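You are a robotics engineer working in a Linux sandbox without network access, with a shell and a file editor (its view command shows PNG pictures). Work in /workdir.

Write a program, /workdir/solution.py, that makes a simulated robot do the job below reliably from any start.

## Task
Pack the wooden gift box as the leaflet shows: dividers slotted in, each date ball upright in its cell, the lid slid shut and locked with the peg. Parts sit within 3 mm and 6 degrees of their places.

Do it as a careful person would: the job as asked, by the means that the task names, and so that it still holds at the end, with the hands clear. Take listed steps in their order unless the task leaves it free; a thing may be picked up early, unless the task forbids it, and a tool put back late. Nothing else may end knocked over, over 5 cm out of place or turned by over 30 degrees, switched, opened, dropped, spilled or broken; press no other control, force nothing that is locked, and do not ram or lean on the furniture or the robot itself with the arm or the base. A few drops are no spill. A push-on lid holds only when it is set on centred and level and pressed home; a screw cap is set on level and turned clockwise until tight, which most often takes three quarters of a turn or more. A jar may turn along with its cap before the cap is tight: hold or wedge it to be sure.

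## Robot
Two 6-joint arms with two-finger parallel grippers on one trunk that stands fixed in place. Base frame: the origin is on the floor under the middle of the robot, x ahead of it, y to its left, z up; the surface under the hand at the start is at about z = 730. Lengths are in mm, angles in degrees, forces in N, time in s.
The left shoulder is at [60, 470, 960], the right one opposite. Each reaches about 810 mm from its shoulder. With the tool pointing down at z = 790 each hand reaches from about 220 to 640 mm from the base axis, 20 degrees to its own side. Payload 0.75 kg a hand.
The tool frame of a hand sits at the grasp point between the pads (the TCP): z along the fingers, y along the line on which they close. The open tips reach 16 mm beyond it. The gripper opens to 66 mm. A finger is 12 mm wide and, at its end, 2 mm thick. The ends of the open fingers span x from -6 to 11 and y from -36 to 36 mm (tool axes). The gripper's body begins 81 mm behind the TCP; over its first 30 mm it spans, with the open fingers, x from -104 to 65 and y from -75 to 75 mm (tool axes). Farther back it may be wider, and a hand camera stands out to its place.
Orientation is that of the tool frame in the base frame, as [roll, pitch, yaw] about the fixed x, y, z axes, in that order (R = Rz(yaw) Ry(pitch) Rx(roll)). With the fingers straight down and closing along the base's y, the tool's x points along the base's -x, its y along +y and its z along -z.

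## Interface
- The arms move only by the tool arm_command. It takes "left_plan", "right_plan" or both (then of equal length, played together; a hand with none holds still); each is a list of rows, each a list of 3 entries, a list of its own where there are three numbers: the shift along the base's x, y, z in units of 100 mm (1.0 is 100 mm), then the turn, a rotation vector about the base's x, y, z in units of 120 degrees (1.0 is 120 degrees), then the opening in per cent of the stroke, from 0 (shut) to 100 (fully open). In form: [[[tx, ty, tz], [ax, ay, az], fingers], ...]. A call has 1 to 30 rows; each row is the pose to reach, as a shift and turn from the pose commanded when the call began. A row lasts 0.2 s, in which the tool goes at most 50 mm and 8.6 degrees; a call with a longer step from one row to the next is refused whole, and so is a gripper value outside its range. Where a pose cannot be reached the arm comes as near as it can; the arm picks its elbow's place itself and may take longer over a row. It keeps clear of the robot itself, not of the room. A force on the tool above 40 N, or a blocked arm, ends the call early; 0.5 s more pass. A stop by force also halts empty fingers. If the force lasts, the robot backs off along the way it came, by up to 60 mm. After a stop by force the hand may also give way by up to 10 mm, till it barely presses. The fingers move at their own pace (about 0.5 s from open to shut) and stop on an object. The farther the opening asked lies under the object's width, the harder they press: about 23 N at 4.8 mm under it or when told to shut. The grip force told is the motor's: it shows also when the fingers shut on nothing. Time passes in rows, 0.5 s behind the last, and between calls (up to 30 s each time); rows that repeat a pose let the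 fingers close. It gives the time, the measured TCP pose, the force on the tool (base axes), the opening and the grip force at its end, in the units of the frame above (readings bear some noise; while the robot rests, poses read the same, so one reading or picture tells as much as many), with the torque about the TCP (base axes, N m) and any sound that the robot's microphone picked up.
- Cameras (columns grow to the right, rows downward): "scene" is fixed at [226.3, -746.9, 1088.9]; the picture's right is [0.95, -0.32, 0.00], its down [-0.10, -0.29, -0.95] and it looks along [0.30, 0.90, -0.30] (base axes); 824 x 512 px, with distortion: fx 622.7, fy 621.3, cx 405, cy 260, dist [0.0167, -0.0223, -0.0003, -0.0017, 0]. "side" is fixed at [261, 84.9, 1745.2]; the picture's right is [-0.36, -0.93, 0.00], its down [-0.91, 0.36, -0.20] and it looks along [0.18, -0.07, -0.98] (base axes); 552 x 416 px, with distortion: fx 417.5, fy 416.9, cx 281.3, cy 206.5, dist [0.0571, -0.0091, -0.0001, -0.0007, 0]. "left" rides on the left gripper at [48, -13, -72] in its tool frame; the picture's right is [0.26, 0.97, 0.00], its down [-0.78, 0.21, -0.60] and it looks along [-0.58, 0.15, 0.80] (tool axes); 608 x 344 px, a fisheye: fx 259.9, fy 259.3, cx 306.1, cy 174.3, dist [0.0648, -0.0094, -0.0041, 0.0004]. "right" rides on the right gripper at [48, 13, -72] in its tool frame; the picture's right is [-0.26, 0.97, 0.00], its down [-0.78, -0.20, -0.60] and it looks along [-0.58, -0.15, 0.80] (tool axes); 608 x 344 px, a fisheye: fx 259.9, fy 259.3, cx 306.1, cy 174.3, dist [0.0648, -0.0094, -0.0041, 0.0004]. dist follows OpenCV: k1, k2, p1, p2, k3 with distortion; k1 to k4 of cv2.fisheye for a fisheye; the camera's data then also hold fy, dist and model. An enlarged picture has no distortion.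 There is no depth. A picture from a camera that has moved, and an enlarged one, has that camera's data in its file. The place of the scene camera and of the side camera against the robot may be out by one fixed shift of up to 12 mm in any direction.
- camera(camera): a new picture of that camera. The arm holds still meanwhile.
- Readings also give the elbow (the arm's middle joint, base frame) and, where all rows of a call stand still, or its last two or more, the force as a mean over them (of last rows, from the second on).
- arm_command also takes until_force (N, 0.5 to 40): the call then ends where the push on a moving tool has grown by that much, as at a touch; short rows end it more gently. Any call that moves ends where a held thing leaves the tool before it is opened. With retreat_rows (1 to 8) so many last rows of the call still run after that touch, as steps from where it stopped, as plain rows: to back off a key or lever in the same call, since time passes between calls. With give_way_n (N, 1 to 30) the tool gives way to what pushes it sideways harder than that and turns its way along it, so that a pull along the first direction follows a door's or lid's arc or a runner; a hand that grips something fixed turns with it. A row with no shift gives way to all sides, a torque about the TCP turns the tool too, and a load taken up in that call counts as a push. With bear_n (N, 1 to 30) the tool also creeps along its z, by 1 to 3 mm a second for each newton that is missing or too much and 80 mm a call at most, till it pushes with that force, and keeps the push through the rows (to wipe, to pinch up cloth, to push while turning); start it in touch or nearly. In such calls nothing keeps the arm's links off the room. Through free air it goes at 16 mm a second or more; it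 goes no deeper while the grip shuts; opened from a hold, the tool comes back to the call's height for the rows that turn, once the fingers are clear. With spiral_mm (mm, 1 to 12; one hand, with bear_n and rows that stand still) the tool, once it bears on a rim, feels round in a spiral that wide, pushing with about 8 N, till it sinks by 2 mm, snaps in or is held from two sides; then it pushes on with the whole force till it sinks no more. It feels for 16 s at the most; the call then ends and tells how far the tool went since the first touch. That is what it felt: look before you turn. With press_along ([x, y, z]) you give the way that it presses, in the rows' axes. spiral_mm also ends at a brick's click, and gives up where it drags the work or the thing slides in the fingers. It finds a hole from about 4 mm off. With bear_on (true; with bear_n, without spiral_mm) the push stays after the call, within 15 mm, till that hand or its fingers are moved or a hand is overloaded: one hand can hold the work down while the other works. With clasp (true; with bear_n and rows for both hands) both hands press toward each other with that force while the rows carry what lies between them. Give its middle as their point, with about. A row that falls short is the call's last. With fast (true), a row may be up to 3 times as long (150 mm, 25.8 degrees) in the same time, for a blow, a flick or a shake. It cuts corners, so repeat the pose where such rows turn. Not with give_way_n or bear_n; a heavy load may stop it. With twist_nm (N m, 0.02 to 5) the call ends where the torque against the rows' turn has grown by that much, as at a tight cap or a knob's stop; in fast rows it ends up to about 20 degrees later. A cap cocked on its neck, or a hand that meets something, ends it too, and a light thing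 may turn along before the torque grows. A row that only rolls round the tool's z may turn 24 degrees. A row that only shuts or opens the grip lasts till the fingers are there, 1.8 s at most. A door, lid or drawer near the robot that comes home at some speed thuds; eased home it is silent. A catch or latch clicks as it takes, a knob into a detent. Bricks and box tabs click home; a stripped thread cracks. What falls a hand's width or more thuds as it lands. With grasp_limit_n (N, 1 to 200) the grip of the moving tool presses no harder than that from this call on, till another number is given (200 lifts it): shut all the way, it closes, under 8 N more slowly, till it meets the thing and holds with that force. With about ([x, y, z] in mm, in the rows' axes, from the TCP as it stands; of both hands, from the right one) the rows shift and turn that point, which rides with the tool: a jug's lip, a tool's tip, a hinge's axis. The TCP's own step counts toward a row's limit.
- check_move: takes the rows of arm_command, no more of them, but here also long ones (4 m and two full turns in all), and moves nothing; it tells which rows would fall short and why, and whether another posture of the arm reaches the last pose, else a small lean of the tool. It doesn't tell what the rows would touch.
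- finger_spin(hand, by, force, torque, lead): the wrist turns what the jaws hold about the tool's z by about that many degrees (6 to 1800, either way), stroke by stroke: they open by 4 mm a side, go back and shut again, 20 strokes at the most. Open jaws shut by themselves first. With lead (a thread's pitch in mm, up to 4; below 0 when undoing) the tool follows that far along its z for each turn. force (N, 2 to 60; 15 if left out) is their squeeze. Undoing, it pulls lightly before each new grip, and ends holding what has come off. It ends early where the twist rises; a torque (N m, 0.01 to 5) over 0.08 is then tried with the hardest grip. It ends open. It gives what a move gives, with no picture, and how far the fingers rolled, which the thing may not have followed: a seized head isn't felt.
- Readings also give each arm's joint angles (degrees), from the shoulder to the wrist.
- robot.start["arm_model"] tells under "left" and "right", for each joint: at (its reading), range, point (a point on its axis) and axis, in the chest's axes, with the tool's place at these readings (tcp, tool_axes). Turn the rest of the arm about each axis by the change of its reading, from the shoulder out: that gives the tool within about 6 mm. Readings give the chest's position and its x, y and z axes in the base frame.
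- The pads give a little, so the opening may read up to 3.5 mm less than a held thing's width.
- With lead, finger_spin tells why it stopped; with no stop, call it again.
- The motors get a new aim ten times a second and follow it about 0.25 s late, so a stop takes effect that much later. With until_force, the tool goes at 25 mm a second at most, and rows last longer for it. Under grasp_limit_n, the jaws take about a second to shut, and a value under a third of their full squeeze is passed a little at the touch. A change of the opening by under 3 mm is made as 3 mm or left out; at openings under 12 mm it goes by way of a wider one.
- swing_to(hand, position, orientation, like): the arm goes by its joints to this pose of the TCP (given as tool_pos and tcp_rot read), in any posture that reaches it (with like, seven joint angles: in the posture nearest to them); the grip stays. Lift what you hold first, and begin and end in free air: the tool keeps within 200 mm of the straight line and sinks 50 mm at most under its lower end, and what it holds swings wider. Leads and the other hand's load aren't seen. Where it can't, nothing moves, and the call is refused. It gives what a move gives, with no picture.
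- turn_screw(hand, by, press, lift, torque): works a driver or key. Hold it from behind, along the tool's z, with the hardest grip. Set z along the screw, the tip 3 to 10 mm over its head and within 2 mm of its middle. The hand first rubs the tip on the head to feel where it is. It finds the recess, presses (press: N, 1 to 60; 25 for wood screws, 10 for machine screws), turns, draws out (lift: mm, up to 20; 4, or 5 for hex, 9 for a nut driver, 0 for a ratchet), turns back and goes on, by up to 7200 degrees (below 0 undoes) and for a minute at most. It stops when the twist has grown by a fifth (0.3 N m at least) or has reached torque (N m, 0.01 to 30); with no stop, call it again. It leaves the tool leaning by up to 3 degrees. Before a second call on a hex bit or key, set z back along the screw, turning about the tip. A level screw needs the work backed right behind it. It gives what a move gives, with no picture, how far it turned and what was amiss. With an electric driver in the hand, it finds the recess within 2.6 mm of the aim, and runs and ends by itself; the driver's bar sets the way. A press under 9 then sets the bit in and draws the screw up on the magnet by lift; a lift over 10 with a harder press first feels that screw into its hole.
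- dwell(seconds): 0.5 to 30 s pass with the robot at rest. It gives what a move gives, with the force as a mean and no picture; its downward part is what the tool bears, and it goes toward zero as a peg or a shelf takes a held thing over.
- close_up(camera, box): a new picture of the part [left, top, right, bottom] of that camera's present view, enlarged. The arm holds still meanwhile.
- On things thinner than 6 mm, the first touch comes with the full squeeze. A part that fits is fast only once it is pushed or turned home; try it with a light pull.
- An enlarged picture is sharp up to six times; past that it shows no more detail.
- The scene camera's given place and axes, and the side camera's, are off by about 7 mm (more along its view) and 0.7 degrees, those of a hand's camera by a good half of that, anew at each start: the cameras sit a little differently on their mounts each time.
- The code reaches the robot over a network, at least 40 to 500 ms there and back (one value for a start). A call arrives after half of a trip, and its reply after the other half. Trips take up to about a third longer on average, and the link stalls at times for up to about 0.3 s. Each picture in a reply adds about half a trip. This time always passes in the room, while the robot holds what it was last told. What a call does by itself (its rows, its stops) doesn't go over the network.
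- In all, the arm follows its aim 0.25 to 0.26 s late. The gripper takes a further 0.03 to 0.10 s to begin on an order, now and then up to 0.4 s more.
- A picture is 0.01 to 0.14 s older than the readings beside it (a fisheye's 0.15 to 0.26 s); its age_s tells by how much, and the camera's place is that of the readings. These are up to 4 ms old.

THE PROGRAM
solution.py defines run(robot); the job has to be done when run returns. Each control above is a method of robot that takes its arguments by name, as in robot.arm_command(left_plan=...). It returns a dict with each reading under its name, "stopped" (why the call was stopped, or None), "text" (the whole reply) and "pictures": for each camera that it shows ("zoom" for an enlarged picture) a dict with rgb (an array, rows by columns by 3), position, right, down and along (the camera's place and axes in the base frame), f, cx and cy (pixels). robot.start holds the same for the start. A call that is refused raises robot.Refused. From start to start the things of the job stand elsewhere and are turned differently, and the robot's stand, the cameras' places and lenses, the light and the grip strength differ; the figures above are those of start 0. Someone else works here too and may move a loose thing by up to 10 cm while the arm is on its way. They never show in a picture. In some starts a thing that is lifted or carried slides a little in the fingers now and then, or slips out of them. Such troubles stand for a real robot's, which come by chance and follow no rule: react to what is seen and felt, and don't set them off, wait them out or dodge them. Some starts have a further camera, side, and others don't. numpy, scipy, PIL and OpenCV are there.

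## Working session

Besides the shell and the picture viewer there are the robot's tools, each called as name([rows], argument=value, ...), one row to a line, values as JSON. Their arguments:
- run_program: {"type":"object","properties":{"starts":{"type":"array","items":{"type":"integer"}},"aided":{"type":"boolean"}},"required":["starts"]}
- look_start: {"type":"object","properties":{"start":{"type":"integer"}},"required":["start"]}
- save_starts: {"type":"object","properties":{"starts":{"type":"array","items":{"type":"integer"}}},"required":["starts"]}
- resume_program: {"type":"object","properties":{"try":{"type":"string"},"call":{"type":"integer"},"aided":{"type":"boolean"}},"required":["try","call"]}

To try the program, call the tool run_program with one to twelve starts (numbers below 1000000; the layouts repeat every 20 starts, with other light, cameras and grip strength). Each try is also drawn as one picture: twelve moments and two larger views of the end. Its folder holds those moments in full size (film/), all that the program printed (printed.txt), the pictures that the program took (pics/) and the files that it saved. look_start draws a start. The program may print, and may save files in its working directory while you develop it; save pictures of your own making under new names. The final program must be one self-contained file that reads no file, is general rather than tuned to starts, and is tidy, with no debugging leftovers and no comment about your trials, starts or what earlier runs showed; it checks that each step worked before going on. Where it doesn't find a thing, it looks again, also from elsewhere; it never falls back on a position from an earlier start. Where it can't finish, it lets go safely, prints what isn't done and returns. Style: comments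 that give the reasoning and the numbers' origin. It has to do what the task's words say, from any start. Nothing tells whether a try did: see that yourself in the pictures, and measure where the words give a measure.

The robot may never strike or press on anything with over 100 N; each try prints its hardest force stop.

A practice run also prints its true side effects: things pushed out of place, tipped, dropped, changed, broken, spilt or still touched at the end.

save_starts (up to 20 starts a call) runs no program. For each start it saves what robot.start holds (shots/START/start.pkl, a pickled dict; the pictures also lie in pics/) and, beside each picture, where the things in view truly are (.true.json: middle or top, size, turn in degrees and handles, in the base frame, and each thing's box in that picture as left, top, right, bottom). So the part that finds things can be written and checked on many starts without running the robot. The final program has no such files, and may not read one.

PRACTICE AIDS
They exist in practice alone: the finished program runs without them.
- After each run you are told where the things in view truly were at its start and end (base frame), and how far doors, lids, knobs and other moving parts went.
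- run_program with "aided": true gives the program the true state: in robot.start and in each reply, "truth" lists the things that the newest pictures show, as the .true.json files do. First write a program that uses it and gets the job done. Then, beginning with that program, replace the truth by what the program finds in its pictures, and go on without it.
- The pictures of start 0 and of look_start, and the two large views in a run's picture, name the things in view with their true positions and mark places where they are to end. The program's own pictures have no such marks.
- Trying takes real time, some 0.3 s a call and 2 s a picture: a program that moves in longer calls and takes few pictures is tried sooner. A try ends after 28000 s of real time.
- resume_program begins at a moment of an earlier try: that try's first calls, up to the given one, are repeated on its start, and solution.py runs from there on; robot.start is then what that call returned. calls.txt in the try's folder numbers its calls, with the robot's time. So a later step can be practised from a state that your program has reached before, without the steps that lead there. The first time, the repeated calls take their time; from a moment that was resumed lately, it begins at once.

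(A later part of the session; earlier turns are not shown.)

```bash
cd /workdir && cat src/c_shapes.py src/d_arm.py
```

```text
# ---------------------------------------------------------------- the things

# The box's frame lies on the table under the middle of the inside: x toward the far wall, y toward
# the low wall that the lid comes in over. Sizes are measured in hand camera pictures.
INSIDE_X, INSIDE_Y = 82.0, 91.0
FLOOR_Z, LINER_Z, SILL_Z, RIM_Z = 6.0, 30.0, 46.0, 55.0
SLOT_X, SLOT_Y = 26.5, 29.5


def box_blocks():
    """The empty box as it looks: its rounded edges show about 0.7 mm lower than the faces lie."""
    x, y, liner, slot = 81.7, 90.8, 3.6, 1.9
    blocks = [((-91, 91), (-99.9, 105.1), (0, 5), WALNUT),
              ((liner - x, x - liner), (liner - y, y - liner), (5, 5.9), FELT),
              ((-91, 91), (-99.9, -y), (0, 54.2), WALNUT),
              ((-91, 91), (y, 105.1), (0, 45.3), WALNUT)]
    for s in (-1, 1):
        blocks += [((s * x, s * 91), (-99.9, 89.5), (0, 54.2), WALNUT),
                   ((s * 86, s * 91), (89.5, 105.1), (0, 49.2), WALNUT)]
        for span in ((-x, -SLOT_X - slot), (slot - SLOT_X, SLOT_X - slot), (SLOT_X + slot, x)):
            blocks.append((span, (s * (y - liner), s * y), (5.9, 29.3), BIRCH))
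        for span in ((-y, -SLOT_Y - slot), (slot - SLOT_Y, SLOT_Y - slot), (SLOT_Y + slot, y)):
            blocks.append(((s * (x - liner), s * x), span, (5.9, 29.3), BIRCH))
    return blocks


def pale_tops(blocks):
    """Pale skins for the tops of liners and dividers: the clearest lines in a packed box."""
    return [(xs, ys, (min(max(zs), 29.6), min(max(zs), 29.6) + 0.05), PALE) for xs, ys, zs, material in blocks
            if material == BIRCH and max(zs) > LINER_Z - 1]


class FingerOutline:
    """The three straight edges of each finger's outline as its own camera sees them (tool frame).

    The numbers come from fitting these edges in pictures at several openings.
    """

    def __init__(self, opening):
        lines = [((9.1, 1.3, 16), (15.2, 15.3, -15), 24), ((9.1, 0.1, 16), (-0.8, 0.1, 16), 10),
                 ((-0.8, 0.1, 16), (-7.8, 2.0, -4), 24)]
        points, along, inside = [], [], []
        for side, (start, end, count) in itertools.product((-1, 1), lines):
            start, end, middle = (np.array([start, end, (4, 3, 0)]) + (0, opening / 2, 0)) * (1, side, 1)
            points += list(start + np.outer(np.linspace(0.1, 0.92, count), end - start))
            along += [unit(end - start)] * count
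            inside += [middle] * count
        self.points, self.along, self.inside = np.array(points), np.array(along), np.array(inside)

    def edges(self, view, pose, others=()):
        pixels = view.pixels(put(pose, self.points))
        ahead = view.pixels(put(pose, self.points + 0.1 * self.along))
        normals = unit(ahead - pixels)[:, ::-1] * (1, -1)
        outward = pixels - view.pixels(put(pose, self.inside))
        normals *= np.sign((normals * outward).sum(1))[:, None]
        step = COLOURS[TABLE] - np.log([53.0, 53.0, 54.0])  # wood against the fingers' grey
        return self.points, pixels, normals, np.tile(step, (len(pixels), 1))


def hand_shape(opening):
    """The fingers as stacks of blocks, a little too large: what they may hide (tool frame)."""
    blocks = []
    for side in (-1, 1):
        for low, high in zip((11, 5, -2, -10, -20, -30, -45), (17, 11, 5, -2, -10, -20, -30)):
            back = 16 - low
            blocks.append(((-2 - 0.35 * back, 10.5 + 0.2 * back + 9 * (low < -30)),
                           (side * (opening / 2 - 1), side * (opening / 2 + min(2 + 0.45 * back, 24))),
                           (low, high), ANY))
        blocks.append(((-25, 30), (side * (opening / 2 - 1), side * (opening / 2 + 24)), (-81, -36), ANY))
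    return Shape("hand", blocks)


# A divider's frame lies in the middle of its lower edge, x along it.
DIVIDER_HEIGHT = 24.0


def divider_blocks(long):
    """A 3 mm board with two 4 mm notches: from the top in a long one, from below in a short one."""
    half, notch, solid = (90.5, SLOT_Y, (0, 12)) if long else (81.5, SLOT_X, (12, 24))
    spans = (-half, -notch - 2), (2 - notch, notch - 2), (notch + 2, half)
    return ([(span, (-1.5, 1.5), (0, 24), BIRCH) for span in spans]
            + [((x - 2, x + 2), (-1.5, 1.5), solid, BIRCH) for x in (-notch, notch)])


def divider_shape(long):
    return Shape("long divider" if long else "short divider", divider_blocks(long), WALNUT, spacing=1.5)


# A ball's frame lies under the middle of its paper cup, a peg's at its tip.
BALL_MIDDLE, BALL_RADIUS, CUP_RIM = 17.0, 15.9, 14.5
PEG_NECK, PEG_TOP = 26.0, 40.0


NAMES = {COCONUT: "coconut ball", PISTACHIO: "pistachio ball", COCOA: "cocoa ball"}


class Ball(Round):
    """A date ball in its paper cup."""

    def __init__(self, flavour):
        dome = [(BALL_MIDDLE + BALL_RADIUS * np.sin(a), BALL_RADIUS * np.cos(a))
                for a in np.radians(np.arange(-30, 90, 6))]
        super().__init__(NAMES[flavour], [[(0, 11.5), (CUP_RIM, 17.2)], dome], flavour, least=0.33)

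    def cast(self, eye, rays):
        """It hides what a sphere of 18.5 mm round its middle would."""
        middle = np.array([0, 0, 15.5]) - eye
        nearest = rays @ middle
        inside = 18.5 ** 2 - middle @ middle + nearest ** 2
        hit = (inside > 0) & (nearest > 0)
        return np.where(hit, ANY, self.ground), np.where(hit, nearest - np.sqrt(np.abs(inside)), 1e5)


def peg_shape(sunk):
    """The brass peg, standing that deep in a hole."""
    head = [(PEG_NECK, 4), (PEG_NECK + 2, 7), (PEG_TOP - 2, 7), (PEG_TOP, 5)]
    return Round("peg", [head, [(sunk, 2.4), (PEG_NECK, 2.4)]][:1 + (sunk < PEG_NECK)], BRASS)


# The lid's frame is the box's, when the lid is shut.
PANE_TOP, BAR_TOP, BAR_Y, NOSE_Y = 49.0, 60.0, 98.0, -94.0
HOLE = shift(-53.3, BAR_Y, BAR_TOP)


def lid_blocks(bar=ANY):
    """What shows of the lid: the gold line round its window, and the bar that is its handle."""
    blocks = [((-81, 81), (91, 105), (SILL_Z, BAR_TOP), bar)]
    for s in (-1, 1):
        blocks += [((s * 74.75, s * 77.25), (-76, 76), (PANE_TOP, PANE_TOP + 0.05), GOLD),
                   ((-71, 71), (s * 79.25, s * 81.75), (PANE_TOP, PANE_TOP + 0.05), GOLD)]
    return blocks


LID = Shape("lid", lid_blocks(), WALNUT, least=0.4, fewest=18)


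# ---------------------------------------------------------------- the arms

DOWN = turn(y=180)  # the tool with its fingers straight down, closing along y
STROKE = 66.0
JOINTS = [0, 1, 3, 4, 5, 6]  # the third of the seven readings belongs to no joint


def aim(x, y, z, yaw=0.0, tilt=0.0, roll=0.0):
    """A tool pose: the camera looks along yaw, and tilt swings the fingertips that way."""
    return shift(x, y, z) @ turn(z=yaw) @ turn(y=-tilt) @ turn(x=roll) @ DOWN


class Chain:
    """An arm's kinematics, from the model that the robot gives."""

    def __init__(self, start, side):
        model = start["arm_model"][side]
        chest = shift(*start["chest position"])
        self.rest = np.array(model["at"])[JOINTS]
        self.range = np.array(model["range"])[JOINTS]
        self.points = put(chest, model["point"])[JOINTS]
        self.axes = unit(np.array(model["axis"])[JOINTS])
        self.tool = chest @ shift(*model["tcp"])
        self.tool[:3, :3] = Rotation.from_matrix(np.array(model["tool_axes"]).T).as_matrix()

    def forward(self, angles):
        """The tool's pose and its Jacobian (mm and degrees for each degree of a joint)."""
        pose, axes, points = np.eye(4), [], []
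        for axis, point, angle in zip(self.axes, self.points, angles - self.rest):
            axes.append(pose[:3, :3] @ axis)
            points.append(put(pose, point))
            pose = pose @ shift(*point) @ turn(*(axis * angle)) @ shift(*-point)
        pose = pose @ self.tool
        return pose, np.c_[np.radians(np.cross(axes, pose[:3, 3] - np.array(points))), axes].T

    def inverse(self, goal, angles):
        """Joint angles for the pose, from a guess; None where the arm is too short."""
        angles = np.array(angles, float)
        for _ in range(40):
            pose, jacobian = self.forward(angles)
            error = gap(goal, pose)
            if np.abs(error).max() < 1e-3:
                return angles
            change = np.linalg.solve(jacobian.T @ jacobian + 1e-4 * np.eye(6), jacobian.T @ error)
            angles += change * min(1, 12 / np.abs(change).max())
        return None


class Arm:
    """One arm, steered joint by joint.

    Two faults of the joints are made up for. Their readings are off by some degrees: offset, found
    from pictures of the box. And each stops short of its command by a lag that depends on the way
    it came: bias and play, learnt from every free move.
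    """

    def __init__(self, robot, side):
        self.robot, self.side = robot, side
        self.sign = 1 if side == "left" else -1
        self.chain = Chain(robot.start, side)
        self.offset = np.zeros(6)
        self.play = np.array([0.11, 0.8, 0.35, 0.2, 0.15, 0.15])  # half the dead band, degrees
        self.bias = np.array([0, -1.1, -0.45, 0, 0, 0])  # its middle: shoulder and elbow sag
        self.asked = STROKE  # the opening that goes with every row
        self.load = self.held = self.source = None  # what it holds, its pose in the hand, whence
        self.read(robot.start)
        self.command = self.pose
        self.whole = View(robot.start["pictures"][side])
        self.eye = inv(self.pose) @ self.whole.pose

    @property
    def pose(self):
        return self.chain.forward(self.angles + self.offset)[0]

    def read(self, reply):
        self.reply = reply
        told = shift(*reply[self.side + "_tool_pos"])
        told[:3, :3] = Rotation.from_euler("xyz", reply[self.side + "_tcp_rot"], degrees=True).as_matrix()
        # The pose is told more finely than the joint angles are.
        coarse = np.array(reply[self.side + "_joint angles"])[JOINTS]
        fine = self.chain.inverse(told, coarse)
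        self.angles = coarse if fine is None else fine
        self.opening = reply[self.side + "_opening"]

    def solve(self, goal, guess=None):
        """Joint readings that put the tool at goal; None if that leaves no room for the lag."""
        guess = self.angles if guess is None else guess
        angles = self.chain.inverse(goal, guess + self.offset)
        if angles is None:
            return None
        angles = angles - self.offset
        low, high = self.chain.range.T
        # A nearly straight elbow (under 15 degrees) answers small moves with large swings.
        return angles if (angles > low + 3).all() and (angles < high - 2).all() and angles[2] > 15 else None

    def reaches(self, goal):
        """Whether the arm gets there with 12 mm to spare, both farther out and nearer in."""
        spare = 12 * unit(goal[:3, 3] - self.chain.points[1])
        # The wrist, 200 mm behind the tool, never gets 600 mm from the shoulder: a quick first test.
        if norm(put(goal, (0, 0, -200)) - self.chain.points[1]) > 600:
            return False
        # A nearly straight wrist (under 15 degrees) has to spin the forearm for small moves.
        postures = (self.solve(shift(*by) @ goal) for by in (spare, -spare))
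        return all(angles is not None and angles[4] > 15 for angles in postures)

    def swing(self, goal):
        """Go to a pose given outright; after that the commanded pose is known exactly."""
        reply = self.robot.swing_to(
            hand=self.side, position=goal[:3, 3].tolist(), like=self.reply[self.side + "_joint angles"],
            orientation=Rotation.from_matrix(goal[:3, :3]).as_euler("xyz", degrees=True).tolist())
        self.command = goal
        self.read(reply)

    def send(self, poses, **options):
        """Command the poses, one a row; steps near a row's limit (50 mm, 8.6 degrees) are split."""
        poses = [part for step in zip([self.command] + poses, poses) for part in line(*step, 45, 8)]
        for first in range(0, len(poses), 30):
            batch = poses[first:first + 30]
            gaps = [gap(pose, self.command) for pose in batch]
            rows = [[(g[:3] / 100).tolist(), (g[3:] / 120).tolist(), 100 * self.asked / STROKE]
                    for g in gaps]
            self.read(self.robot.arm_command(**{self.side + "_plan": rows}, **options))
            self.command = batch[-1]
            why = self.reply["stopped"]
            if why:
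                if "left the tool" in why:
                    self.load = None
                # Good enough to get clear by; the next swing makes the command known again.
                self.command = self.chain.forward(self.angles + self.bias)[0]
                raise Trouble(f"the {self.side} arm was stopped: {why}")

    def follow(self, path, free=True):
        """Run through rows of joint angles, each joint's command led by its lag."""
        rows, lead, last = [], np.zeros(6), self.angles
        for angles in path:
            # Moves under a quarter of an encoder step (0.09 degrees) aren't worth setting off.
            moving = np.abs(angles - last) > 0.02
            lead = np.where(moving, np.sign(angles - last), lead)
            last = np.where(moving, angles, last)
            rows.append(angles + self.bias + lead * self.play)
        # Once the arm has caught up, the command goes back to mid-band, where it doesn't creep.
        before, pulled = self.angles, rows[-1]
        rows += [pulled, pulled, path[-1] + self.bias]
        self.send([self.chain.forward(row)[0] for row in rows])
        if free:
            # A joint that ran shows its lag; one that stuck only shows that its lag is larger.
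            miss = pulled - self.angles - self.bias - lead * self.play
            ran = lead * (self.angles - before) > 0.1
            miss = np.clip(miss * (ran | (miss * lead > 0)) * np.abs(lead), -0.6, 0.6)
            self.bias += 0.45 * miss
            self.play = np.clip(self.play + 0.15 * miss * lead, 0.08, 1.5)

    def move(self, *goals, pace=30.0, free=True):
        """Go along straight lines through the goals, pace mm or 5 degrees a row at most."""
        path = [self.angles]
        for start, goal in zip((self.pose,) + goals, goals):
            for pose in line(start, goal, pace, 5):
                path.append(self.solve(pose, path[-1]))
                if path[-1] is None:
                    raise Trouble(f"the {self.side} arm doesn't reach {goal[:3, 3].round()}")
        self.follow(path[1:], free)

    def settle(self, goal, within=0.5, height=1.0, tries=5):
        """Trim the pose till it is that near to goal, sideways and in height.

        Shoulder and elbow move in jerks of about 1 mm. While the height is right they stay put
        and the wrist trims the place, at the cost of a few tenths of a degree of lean.
        """
        for _ in range(tries):
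            pose, jacobian = self.chain.forward(self.angles + self.offset)
            error = gap(goal, pose)
            if norm(error[:2]) < within and abs(error[2]) < height and abs(error[5]) < 0.5 * within:
                return
            weights = np.array([1, 1, 0.3, 0.5, 0.5, 2])
            joints = [0, 3, 4, 5]
            trim = np.zeros(6)
            trim[joints] = np.linalg.lstsq(jacobian[:, joints] * weights[:, None], error * weights, None)[0]
            left = error - jacobian @ trim
            if abs(left[2]) < height and norm(left[3:]) < 0.8 and norm(trim) < 3:
                self.follow([self.angles + trim])
            else:
                self.move(goal)

    def grip(self, opening, **options):
        self.asked = opening
        self.send([self.command] * 3, **options)

    def release(self, opening):
        self.load = None
        self.grip(opening)

    def carry(self, *goals, **options):
        """Move so that the load, not the tool, goes through the goals."""
        self.move(*(goal @ inv(self.held) for goal in goals), **options)

    def rise(self, by):
        self.move(shift(z=by) @ self.pose, pace=15)

    def look(self, at=None, size=344):
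        """A picture from the hand camera, or size pixels square of it round a point, enlarged."""
        camera = self.pose @ self.eye
        if at is None:
            view = View(self.robot.camera(camera=self.side)["pictures"][self.side])
        else:
            corner = np.clip(self.whole.pixels(put(inv(camera), at)) - size / 2, 0,
                             (self.whole.width - size, self.whole.height - size)).astype(int)
            part = corner.tolist() + (corner + size).tolist()
            view = View(self.robot.close_up(camera=self.side, box=part)["pictures"]["zoom"])
        view.pose = camera
        view.hands = [(hand_shape(self.opening), self.pose)]
        return view

    def calibrate_eye(self):
        """Find the camera's true place on the hand from the outline of the open fingers."""
        view = self.look(put(self.pose, (0, 0, 12)), 240)  # the part that holds both tips
        view.blind[:] = 0
        fit = view.fit(FingerOutline(self.opening), self.pose, [3, 3, 4, 0.3, 0.3, 0.3])
        if fit.share > 0.65:
            self.eye = inv(fit.pose) @ view.pose
        return fit.share > 0.65


def calibrate_joints(arms, sightings, place):
    """Set the joint offsets under which all sightings show one thing standing level on the table.

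    A sighting holds the arm, its joint readings, and the fitted pose in the tool's frame with its
    standard errors. place is a guess of the thing's pose; the better one is returned.
    """
    def misfit(values):
        thing = place @ shift(*values[:2]) @ turn(z=values[2])
        offsets = values[3:].reshape(-1, 6)
        # The offsets are known to turn the tool by some degrees yet shift it only by some mm.
        rows = [(offsets / [1.5, 1, 1, 4, 4, 4]).ravel()]
        for arm, angles, seen, spread in sightings:
            tool = arm.chain.forward(angles + offsets[arms.index(arm)])[0]
            rows.append(gap(tool @ seen, thing) / (spread + [0.7, 0.7, 0.7, 0.2, 0.2, 0.2]))
            rows.append(gap(tool, arm.chain.forward(angles)[0])[:3] / 30)
        return np.concatenate(rows)

    first = np.concatenate([np.zeros(3)] + [arm.offset for arm in arms])
    values = least_squares(misfit, first, loss="soft_l1", ftol=1e-3).x
    for arm, offset in zip(arms, values[3:].reshape(-1, 6)):
        arm.offset = offset
    return place @ shift(*values[:2]) @ turn(z=values[2])
```

```bash
cd /workdir && cat src/e_find.py
```

```text
# ---------------------------------------------------------------- finding things

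TABLE_Z = 730.0
TRAY_Z = 740.0  # top of the tray and of the board


def find_box(view, shape, shut=False):
    """Look for the box anywhere in a view: by its felt, the one broad yellow patch, or by its lid."""
    if shut:
        return view.fit(shape, find_lid(view, (470, 30), [TABLE_Z + PANE_TOP]).pose, [2, 2, 2, 0.5, 0.5, 1])
    colour, usable, places = view.map(TABLE_Z + 15, (470, 30), 260, 2.0)
    red, green, blue = np.moveaxis(np.log(colour), -1, 0)
    yellow = 2 * green - red - blue
    # Felt lies about 0.6 above any of the woods in this measure, whatever the camera's tint.
    felt = usable & (yellow > np.median(yellow[usable]) + 0.3)
    felt = cv2.morphologyEx(felt.astype(np.uint8), cv2.MORPH_OPEN, np.ones((3, 3), np.uint8))
    felt = cv2.morphologyEx(felt, cv2.MORPH_CLOSE, np.ones((13, 13), np.uint8))
    # The felt is about 150 by 170 mm; what a finger hides counts neither for nor against a place.
    score = cv2.blur(np.where(felt, 1.0, -1.0 * usable), (85, 75), borderType=cv2.BORDER_CONSTANT)
    x, y, _ = places[score >= score.max() - 0.02].mean(0)
    best = Fit(np.eye(4))
    for aside, angle in itertools.product((0, -20, 20), (0, -12, 12, -24, 24)):
        guess = shift(x, y + aside, TABLE_Z) @ turn(z=angle)
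        best = better(best, view.fit(shape, guess, [12, 12, 10, 3.5, 3.5, 5]))
        if best.share > 0.78 and best.count > 250:
            break
    return best


def read_top_edge(view, pose):
    """From a pale line along pose's x: where its middle is, whether it is long, and whether gold."""
    ticks = np.arange(-140.0, 141)
    lines = np.stack(np.meshgrid(ticks, [0, -12, 12], [DIVIDER_HEIGHT - 0.5]), -1)[:, :, 0]
    pixels = view.pixels(put(inv(view.pose) @ pose, lines))
    top, one, other = np.log(view.sample(view.colour, pixels))
    # Birch is about 1 above walnut in the logarithm of green.
    pale = (np.clip(top - np.minimum(one, other), 0, 0.7)[:, 1] - 0.35) * view.usable(pixels[0])
    off = np.abs(ticks[95:-95, None] - ticks)
    scores = np.array([(off < 81.5) @ pale, ((off < 90.5) & (abs(off - SLOT_Y) > 2)) @ pale])
    long, index = np.unravel_index(scores.argmax(), scores.shape)
    # The lid's gold line is as long and as wide, but 0.7 of its contrast is yellow; of birch's, 0.3.
    red, green, blue = np.median((top - (one + other) / 2)[off[index] < 75], axis=0)
    return ticks[95 + index], bool(long), 2 * green - red - blue > 0.5 * green


def fit_divider(view, guess):
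    """(fit, whether it is a long one) of a divider that stands along guess's x, or None."""
    guess = view.fit(divider_shape(False), guess, [0.1, 3, 1, 1, 0.3, 1.5]).pose
    along, long, gold = read_top_edge(view, guess)
    fit = view.fit(divider_shape(long), guess @ shift(along), [2, 1, 2, 1, 0.5, 0.5], enough=0.85)
    return (fit, long) if fit.share > 0.65 and fit.count > 80 and not gold else None


def find_dividers(view, middle):
    """What fit_divider gives for the dividers that stand near middle."""
    colour, usable, places = view.map(TRAY_Z + DIVIDER_HEIGHT - 3, middle, 170)
    green = cv2.GaussianBlur(np.log(colour[..., 1]), (0, 0), 1.0)
    size = len(green)
    scores = []
    for angle in range(-30, 31, 2):
        # Turned so that a divider runs along a row, it is a pale ridge about 160 mm long.
        spin = cv2.getRotationMatrix2D((size // 2, size // 2), -angle, 1)
        turned = cv2.warpAffine(green, spin, (size, size))
        valid = cv2.warpAffine(usable.astype(np.float32), spin, (size, size))
        ridge = turned - np.maximum(np.roll(turned, 10, 0), np.roll(turned, -10, 0))
        score = cv2.blur(np.clip(ridge, -0.1, 0.4) * valid, (171, 1))
        scores.append(cv2.warpAffine(score, spin, (size, size), flags=cv2.WARP_INVERSE_MAP))
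    scores = np.array(scores)
    found = []
    while len(found) < 4 and scores.max() > 0.12:
        index, row, col = np.unravel_index(scores.argmax(), scores.shape)
        guess = shift(*places[row, col, :2], TRAY_Z) @ turn(z=90 + 2 * index - 30)
        found += filter(None, [fit_divider(view, guess)])
        local = np.abs(put(inv(guess), places))
        scores[:, (local[..., 0] < 170) & (local[..., 1] < 14)] = 0
    return found


def find_round(view, shape, height, radius, middle, half, others=()):
    """Fits of the round things of one kind that stand near middle, the best first.

    On the level plane through them they show as spots that differ from all their sides alike.
    """
    colour, usable, places = view.map(TRAY_Z + height, middle, half, 1.5)
    colour = cv2.GaussianBlur(np.log(colour), (0, 0), radius / 6)
    step = COLOURS[shape.own] - COLOURS[BIRCH]
    misfits = []
    for angle in np.radians(np.arange(0, 360, 30)):
        by = np.rint(1.1 * radius * np.array([np.cos(angle), np.sin(angle)])).astype(int)
        error = colour - np.roll(colour, by, (0, 1)) - step
        misfits.append(np.minimum((error @ SCATTER * error).sum(2) / (step @ SCATTER @ step), 1))
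    misfit = cv2.GaussianBlur(np.where(usable, np.mean(misfits, 0), 1), (0, 0), radius / 5)
    fits = []
    for _ in range(5):
        row, col = np.unravel_index(misfit.argmin(), misfit.shape)
        if misfit[row, col] > 0.6:
            break
        guess = shift(*places[row, col, :2], TRAY_Z)
        fit = view.fit(shape, guess, [4, 4, 1, 0.1, 0.1, 0.1], others, enough=0.6)
        if fit.share > 0.6 and fit.count > 20:
            fits.append(fit)
        misfit[norm(places - places[row, col], axis=2) < 2 * radius] = 1
    return fits


def find_lid(view, middle, heights):
    """Look for the lid near middle, from its gold line: a thin, bright, yellow rectangle."""
    best = Fit(np.eye(4))
    for height in heights:
        colour, usable, places = view.map(height, middle, 240, 1.5)
        red, green, blue = np.moveaxis(np.log(colour), -1, 0)
        line = cv2.morphologyEx(2 * green - blue, cv2.MORPH_TOPHAT, np.ones((7, 7), np.uint8))
        line = cv2.GaussianBlur(np.clip(line * usable, 0, 1), (0, 0), 1.5)
        tries = []
        for angle in range(-42, 43, 3):
            corners = put(turn(z=angle), [(-76, -81, 0), (76, -81, 0), (76, 81, 0), (-76, 81, 0)])
            frame = cv2.polylines(np.zeros((161, 161), np.float32),
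                                  [np.rint(80 + corners[:, 1::-1] / 1.5).astype(np.int32)], True, 1)
            score = cv2.filter2D(line, -1, frame, borderType=cv2.BORDER_CONSTANT)
            x, y, _ = places[np.unravel_index(score.argmax(), score.shape)]
            tries.append((score.max(), x, y, angle))
        _, x, y, angle = max(tries)
        guess = shift(x, y, height) @ turn(z=angle)
        for tip in (0, -5, -10):
            fit = view.fit(LID, guess @ turn(x=tip) @ shift(z=-PANE_TOP), [5, 5, 4, 2, 2, 2], enough=0.45)
            best = better(best, fit)
            if best.share > 0.45 and best.count > 280:
                return best
    return best
```

```bash
cd /workdir && sed -n 1,380p src/f_job.py
```

```text
# ---------------------------------------------------------------- the job

# The leaflet's view from above, as (row from near to far, column from right to left).
CELLS = {COCONUT: [(1, 1), (0, 0), (-1, -1)], PISTACHIO: [(-1, 1), (0, -1), (1, 0)],
         COCOA: [(1, -1), (-1, 0), (0, 1)]}
WORK = shift(378, 28, TABLE_Z)
PARK = {"left": aim(420, 350, 920, -90), "right": aim(440, -260, 900, 10)}


def bearing(arm, pose):
    """The heading from an arm's shoulder to a pose."""
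    x, y, _ = pose[:3, 3] - arm.chain.points[1]
    return np.degrees(np.arctan2(y, x))


def facing(arm, place, grip):
    """A round thing may be taken at any yaw: its pose, turned so that the arm reaches it, or None."""
    for aside in (0, 20, 40, -20):
        pose = shift(*place[:3, 3]) @ turn(z=bearing(arm, place) + aside - heading(grip @ DOWN))
        if arm.reaches(pose @ grip):
            return pose
    return None


def divider_grip(long):
    """The tool's pose in a divider's frame, with the fingertips 14 mm down its faces.

    The camera sees a held divider only up to 58 mm from the fingers. A mark has to lie within
    that to tell its place lengthwise: a long one's notch, or a short one's end.
    """
    return shift(-3 if long else 30, 0, 26) @ turn(x=180)


def cell_pose(row, column):
    """A ball's place in the box. It sinks into the felt a little."""
    return shift(2 * SLOT_X * row, 2 * SLOT_Y * column, FLOOR_Z - 0.7)


def ball_grip(yaw, tilt, roll):
    """The tool's pose in a ball's frame: the pads' last few mm take the cup by its rim."""
    return aim(0, 0, CUP_RIM + 0.5, yaw, tilt, roll) @ shift(-4, 0, -12)


class Packer:
    def __init__(self, robot):
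        self.robot = robot
        self.arms = self.left, self.right = Arm(robot, "left"), Arm(robot, "right")
        self.box = None
        self.calibrated = self.slotted = False
        self.blocks = []
        self.build(box_blocks())
        self.balls = {}  # cell: (shape, pose in the box)
        self.shut = False

    # -------- shared means

    def build(self, blocks):
        """Add to the box's model what has become a part of it."""
        self.blocks = self.blocks + blocks
        self.box_shape = Shape("box", self.blocks, fewest=45)

    def around(self):
        """The box and the balls in it: what may stand before or behind another thing."""
        return [(self.box_shape, self.box)] + [(shape, self.box @ at) for shape, at in self.balls.values()]

    def see_box(self, view, doubt=2.0, others=()):
        """Bring the box's pose up to date, as this camera in this posture sees it."""
        self.box = view.locate(self.box_shape, upright(self.box), [doubt, doubt, 1.5, 0.5, 0.5, 0.6 * doubt],
                               self.around()[1:] + list(others), wider=[3, 3, 2, 1, 1, 2])

    def see_load(self, arm, view, doubt, others=()):
        """The pose of what an arm holds, which may have slid in the fingers."""
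        pose = view.locate(arm.load, arm.pose @ arm.held, doubt, others)
        if np.abs(gap(inv(arm.held) @ inv(arm.pose) @ pose, np.eye(4)) / doubt).max() > 2:
            arm.held = inv(arm.pose) @ pose
        return pose

    def search(self, arm, what, spots, find):
        """Look from one spot after another till find gives something."""
        arm.asked = STROKE
        for spot in filter(arm.reaches, spots):
            arm.move(spot)
            found = find()
            if found is not None:
                return found
        raise Trouble(f"no {what} is to be seen")

    def take(self, arm, shape, place, grip, doubt, opening, widths, squeeze=200):
        """Come down on a thing seen at place, looking again on the way, and grip it.

        grip is the tool's pose in the thing's frame, widths the openings that a good grip reads.
        """
        arm.asked = max(opening, 52)
        arm.move(shift(z=45) @ place @ grip)
        place = arm.look(put(place @ grip, (0, 0, 12))).locate(shape, place, doubt)
        arm.asked = opening
        arm.move(place @ grip, pace=12)
        arm.settle(place @ grip, 0.8, 1)
        now = arm.look(put(arm.pose, (10, 0, 12))).locate(shape, place, 0.4 * np.array(doubt))
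        if norm(gap(now @ grip, arm.pose)[:3]) > 4:
            raise Trouble(f"the {shape.name} doesn't stand between the fingers")
        arm.grip(0, grasp_limit_n=squeeze)
        if not widths[0] < arm.opening < widths[1]:
            arm.grip(opening)
            raise Trouble(f"the fingers didn't get the {shape.name}")
        arm.load, arm.held, arm.source = shape, inv(arm.pose) @ now, now

    # -------- the box

    def calibrate(self):
        """Find the box, and with it the faults of cameras and joints, from seven sides."""
        left, right = self.arms
        left.swing(aim(440, 110, 950, 0, -10))
        right.swing(aim(420, -300, 900))
        for arm in self.arms:
            if not arm.calibrate_eye():
                arm.rise(-40)
                arm.calibrate_eye()
        sightings = []

        def sight(arm, fit):
            if fit.share < 0.7:
                raise Trouble("the box isn't seen well")
            sightings.append((arm, arm.angles, inv(arm.pose) @ fit.pose, fit.spread))
            self.box = calibrate_joints(self.arms, sightings, self.box)

        def find(arm):
            fit = find_box(arm.look(), self.box_shape)
            return fit if fit.share > 0.7 and fit.count > 200 else None

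        spots = aim(420, 105, 930, -45), aim(440, 110, 950, 0, -10), aim(470, 170, 930, -90), aim(400, 30, 930, -60)
        fit = self.search(left, "box", spots, partial(find, left))
        self.box = upright(fit.pose, TABLE_Z)
        sight(left, fit)
        for pose in (aim(-110, 60, 170, -25), aim(-70, 30, 130, -90, 15), aim(-20, 150, 150, -80)):
            left.move(shift(*self.box[:3, 3]) @ pose)
            sight(left, left.look().fit(self.box_shape, self.box, [6, 6, 3, 1, 1, 2]))
        left.move(PARK["left"])
        spots = (shift(*self.box[:3, 3]) @ aim(-110, y, 170, 45, 10) for y in (-130, -90, -170))
        sight(right, self.search(right, "box", spots, partial(find, right)))
        for pose in (aim(-130, -50, 130, 10, 25), aim(-30, -140, 130, 90, 20)):
            right.move(shift(*self.box[:3, 3]) @ pose)
            sight(right, right.look().fit(self.box_shape, self.box, [6, 6, 3, 1, 1, 2]))
        right.move(PARK["right"])
        self.calibrated = True

    def free_arm(self):
        return self.right if self.left.load else self.left

    def find_box_again(self):
        arm = self.free_arm()

        def find():
            view = arm.look()
            fit = view.fit(self.box_shape, self.box, [5, 5, 3, 0.5, 0.5, 3], self.around()[1:])
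            if fit.share < 0.65:
                fit = find_box(view, self.box_shape, self.shut)
            return fit.pose if fit.share > 0.55 and fit.count > 150 else None

        spots = [aim(x, 28 + arm.sign * y, 910, arm.sign * yaw) for x, y, yaw in
                 ((400, 110, -90), (480, 130, -90), (380, 60, -30))]
        self.box = self.search(arm, "box", spots, find)

    def drag_box(self, goal):
        """Slide the box over the table, held by the rim of its near wall."""
        arm = self.free_arm()
        grips = [aim(-86.5, 0, 39, -90 * arm.sign, tilt) @ shift(-4, 0, -16) for tilt in range(5, 36, 5)]
        grips = [grip for grip in grips if arm.reaches(self.box @ grip) and arm.reaches(goal @ grip)]
        if not grips:
            raise Trouble("the box is out of reach")
        grip = grips[0]
        arm.asked = 26
        arm.move(self.box @ shift(z=45) @ grip)
        self.see_box(arm.look(), 4)
        arm.move(self.box @ grip, pace=12)
        arm.settle(self.box @ grip, 1.5, 1)
        arm.grip(0, grasp_limit_n=200)
        if not 3 < arm.opening < 11:
            arm.grip(26)
            raise Trouble("the fingers didn't get the box's wall")
        # The arm trails its command by some mm under the drag.
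        beyond = shift(*(5 * unit(goal[:3, 3] - self.box[:3, 3]))) @ goal
        arm.move(beyond @ inv(upright(self.box, TABLE_Z)) @ arm.pose, pace=8, free=False)
        self.box = goal
        arm.grip(26)
        arm.rise(60)
        arm.asked = STROKE
        arm.move(goal @ aim(0, 130 * arm.sign, 160, -90 * arm.sign))
        self.see_box(arm.look(), 5)

    def fetch_box(self):
        for _ in range(3):
            error = gap(self.box, WORK)
            if abs(error[0]) < 16 and abs(error[1]) < 11 and abs(error[5]) < 5:
                return
            self.drag_box(WORK)
        raise Trouble("the box doesn't come to where both arms reach it")

    # -------- dividers

    def take_divider(self, long):
        arm, shape, middle = self.left, divider_shape(long), (390, 300, TRAY_Z + 20)

        def find():
            found = find_dividers(arm.look(middle), middle)
            # A finger may hide an end or the notches, so the kind is told again from right above.
            for fit, _ in sorted(found, key=lambda one: (one[1] != long, -one[0].count)):
                arm.move(upright(fit.pose, TRAY_Z) @ shift(55, 0, 125) @ turn(x=180))
                closer = fit_divider(arm.look(put(fit.pose, (20, 0, 24))), fit.pose)
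                if closer and closer[1] == long:
                    return closer[0].pose
            return None

        spots = aim(370, 330, 910, -90, -10), aim(420, 310, 930, -90, -10), aim(340, 350, 930, -80, -5)
        place = upright(self.search(arm, shape.name, spots, find), TRAY_Z)
        self.take(arm, shape, place, divider_grip(long), [3, 3, 2, 0.5, 0.5, 1], 22, (0.8, 5))
        arm.rise(50)
        view = arm.look(put(arm.pose, (30, 0, 10)), 160)
        arm.held = inv(arm.pose) @ view.locate(shape, arm.pose @ arm.held, [2, 1, 1, 1, 1, 1])
        arm.rise(20)

    def drop_divider(self, slot):
        """Line the divider up just over its slots, and let it drop into them."""
        arm = self.left
        shape = arm.load

        def measure(doubt, slid=1):
            view = arm.look(put(arm.pose, (20, -8, 16)))
            self.see_box(view, doubt, [(shape, arm.pose @ arm.held)])
            return self.see_load(arm, view, [1.5, 0.3, 0.5 * slid, 0.2, 0.4 * slid, 0.2], self.around())

        def goal(height, yaw=0):
            return self.box @ slot @ shift(z=height) @ turn(z=yaw)

        arm.carry(goal(62, 25))
        arm.held = inv(arm.pose) @ measure(3, slid=4)
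        arm.settle(goal(58, 25) @ inv(arm.held), 1.5, 3)
        arm.carry(goal(30, 25), pace=10)
        arm.settle(goal(28.5, 25) @ inv(arm.held), 0.6, 2, 3)
        for _ in range(5):
            now = measure(1.5)
            error = gap(inv(goal(28.5)) @ now, np.eye(4))
            if abs(error[0]) < 0.6 and abs(error[2]) < 2.5 and lean(inv(self.box) @ now) < 2:
                break
            arm.settle(goal(28.5, 25) @ inv(now) @ arm.pose, 0.3, 2, 2)
        if abs(error[0]) > 2 or error[2] > 6:
            raise Trouble("the divider doesn't go down between the walls")
        arm.move(shift(*now[:3, 3]) @ turn(*rotvec(goal(0))) @ inv(now) @ arm.pose, free=False)
        for _ in range(4):
            for _ in range(7):
                now = measure(1.5)
                error = gap(inv(goal(26)) @ now, np.eye(4))
                if abs(error[1]) + 1.5 * abs(error[5]) < 0.65 and abs(error[2]) < 1.8:
                    break
                if abs(error[5]) > 8:
                    raise Trouble("the box turns along with the divider")
                arm.settle(goal(26) @ inv(now) @ arm.pose, 0.15, 1.8, 1)
            arm.grip(12)
            arm.grip(0)
            if arm.opening < 0.8:
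                break
            arm.rise(2)
        else:
            raise Trouble("the divider doesn't drop into its slots")
        self.slotted = True
        arm.release(12)
        arm.rise(40)

    def seat_divider(self, shape, slot):
        """See that a divider is down at both ends. One that hangs askew is pressed at its high end."""
        arm = self.left
        for deeper in (1, 2, 4, 6, None):
            arm.asked = STROKE
            arm.move(self.box @ aim(-60, 70, 130, -45))
            view = arm.look(put(self.box, (0, 0, 20)), 260)
            self.see_box(view, 2, [(shape, self.box @ slot)])
            home = self.box @ slot
            seat = inv(home) @ view.locate(shape, home, [0.5, 0.5, 6, 1, 2, 0.3], self.around())
            ends = put(seat, [(-85, 0, 0), (85, 0, 0)])[:, 2]
            if ends.max() < 2.5:
                return
            if deeper is None:
                raise Trouble("the divider isn't home")
            spot = put(slot, (55 * np.sign(ends[1] - ends[0]), 0, DIVIDER_HEIGHT))
            pushers = (aim(*spot, -90 * (slot[1, 3] != 0), tilt, roll) @ shift(-4, 0, -16)
                       for roll in (0, -12, 12, -24) for tilt in (0, 12, 24))
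            pusher = next(pusher for pusher in pushers if arm.reaches(self.box @ pusher))
            arm.asked = 0
            arm.move(self.box @ shift(z=45) @ pusher)
            self.see_box(arm.look(put(arm.pose, (20, 0, 16))), 3, [(shape, home @ seat)])
            arm.settle(self.box @ shift(z=ends.max() + 6) @ pusher, 1, 3)
            arm.move(self.box @ shift(z=-deeper) @ pusher, pace=4, free=False)
            arm.rise(50)

    def add_divider(self, long, side):
        slot = (shift(side * SLOT_X, 0, FLOOR_Z) @ turn(z=90) if long
                else shift(0, side * SLOT_Y, FLOOR_Z) @ turn(z=180))
        if not self.slotted:
            if not self.left.load:
                self.take_divider(long)
            self.drop_divider(slot)
        self.seat_divider(divider_shape(long), slot)
        self.slotted = False
        # Like the liners, it looks a little lower than it is.
        self.build([(*put(slot, np.array(block[:3]).T).round(3).clip(max=(99, 99, 29.6)).T, BIRCH)
                    for block in divider_blocks(long)])

    def finish_dividers(self):
        self.left.move(PARK["left"])
        self.build(pale_tops(self.blocks))

    # -------- balls

    def cell_grips(self, arm, cell):
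        """The grips that reach a ball in a cell, those that leave the fingers most room first."""
        backs = np.arange(0, 46, 1.5)
        fingers = np.array([(x, side * (18.8 + 0.45 * b), 16 - b) for b in backs for side in (-1, 1)
                            for x in (-0.8 - 0.42 * b, 9.1 + 0.22 * b)])

        def room(angles):
            grip = ball_grip(*angles)
            points = put(shift(z=3) @ grip, fingers)
            x, y, z = put(cell, points).T
            aside = np.c_[25 - abs(points[:, 0]), 28 - abs(points[:, 1]),
                          INSIDE_X - abs(x), INSIDE_Y + y, INSIDE_Y - y]
            above = z[:, None] - [LINER_Z, LINER_Z, RIM_Z, RIM_Z, SILL_Z]
            clear = np.hypot(aside.clip(0), above.clip(0)) + np.maximum(aside, above).clip(None, 0)
            # The camera has to see the ball's middle over the rim.
            sight = (grip @ arm.eye)[:3, 3] - (0, 0, BALL_MIDDLE)
            at_rim = put(cell, sight * (RIM_Z - FLOOR_Z - BALL_MIDDLE) / sight[2])
            hidden = max(0, *(np.abs(at_rim[:2]) + 5 - (INSIDE_X, INSIDE_Y)))
            return clear.min() - 0.15 * hidden - 0.05 * abs(angles[2]) - 0.005 * abs(angles[0] + 20 * arm.sign)

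        options = itertools.product(-arm.sign * np.arange(-40, 100, 10), range(-10, 31, 5), (-5, 0, 5))
        grips = (ball_grip(*angles) for angles in sorted(options, key=room, reverse=True)[:150])
        return (grip for grip in grips if arm.reaches(self.box @ cell @ grip))

    def take_ball(self, flavour, cell):
        arm, shape = self.right, Ball(flavour)

        def find():
            found = find_round(arm.look(), shape, 18, 16.5, (500, -220), 220, self.around())
            found = [fit.pose for fit in found if np.abs(put(inv(self.box), fit.pose[:3, 3])[:2]).max() > 105]
            found.sort(key=lambda pose: norm(pose[:3, 3] - arm.chain.points[1]))
            plans = ((facing(arm, ball, grip), grip) for grip in self.cell_grips(arm, cell) for ball in found)
            return next((plan for plan in plans if plan[0] is not None), None) if found else None

        spots = [aim(x, y, 895, yaw) for x, y, yaw in
                 ((450, -215, 10), (520, -215, 10), (430, -150, 10), (430, -310, 20), (540, -290, 20), (340, -230, 10))]
        place, grip = self.search(arm, shape.name, spots, find)
        self.take(arm, shape, place, grip, [6, 6, 4, 0.1, 0.1, 0.1], 52, (29, 36), squeeze=4)
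        arm.rise(58)
        view = arm.look(put(arm.pose, (10, 0, 10)))
        arm.held = inv(arm.pose) @ view.locate(shape, arm.pose @ arm.held, [2, 2, 1, 0.1, 0.1, 0.1])

    def set_ball_down(self, arm, cell):
        """From just over the floor: centre the ball, let go, and check before the fingers leave."""
        shape = arm.load

        def look(ball):
            view = arm.look(put(arm.pose, (10, 0, 16)))
            self.see_box(view, 1.5, [(shape, ball)])
            return view

        for last in (False, False, True):
            for _ in range(3):
                now = arm.pose @ arm.held
                fit = look(now).fit(shape, now, [1.5, 1.5, 0.7, 0.1, 0.1, 0.1], self.around(), 0.5)
                # A dark ball before a dark wall may not show; it is then where the hand has it.
                now = fit.pose if shape.shown_by(fit) else now
                error = gap(self.box @ cell @ shift(z=2.5), now)[:3]
                if norm(error[:2]) < 0.9 and abs(error[2]) < 1.5:
                    break
                arm.settle(shift(*error) @ arm.pose, 0.3, 1.5, 1)
            arm.release(39)
            fit = look(now).fit(shape, self.box @ cell, [1.5, 1.5, 0.1, 0.1, 0.1, 0.1], self.around(), 0.5)
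            if last or not shape.shown_by(fit) or norm(gap(self.box @ cell, fit.pose)[:2]) < 1.3:
                break
```

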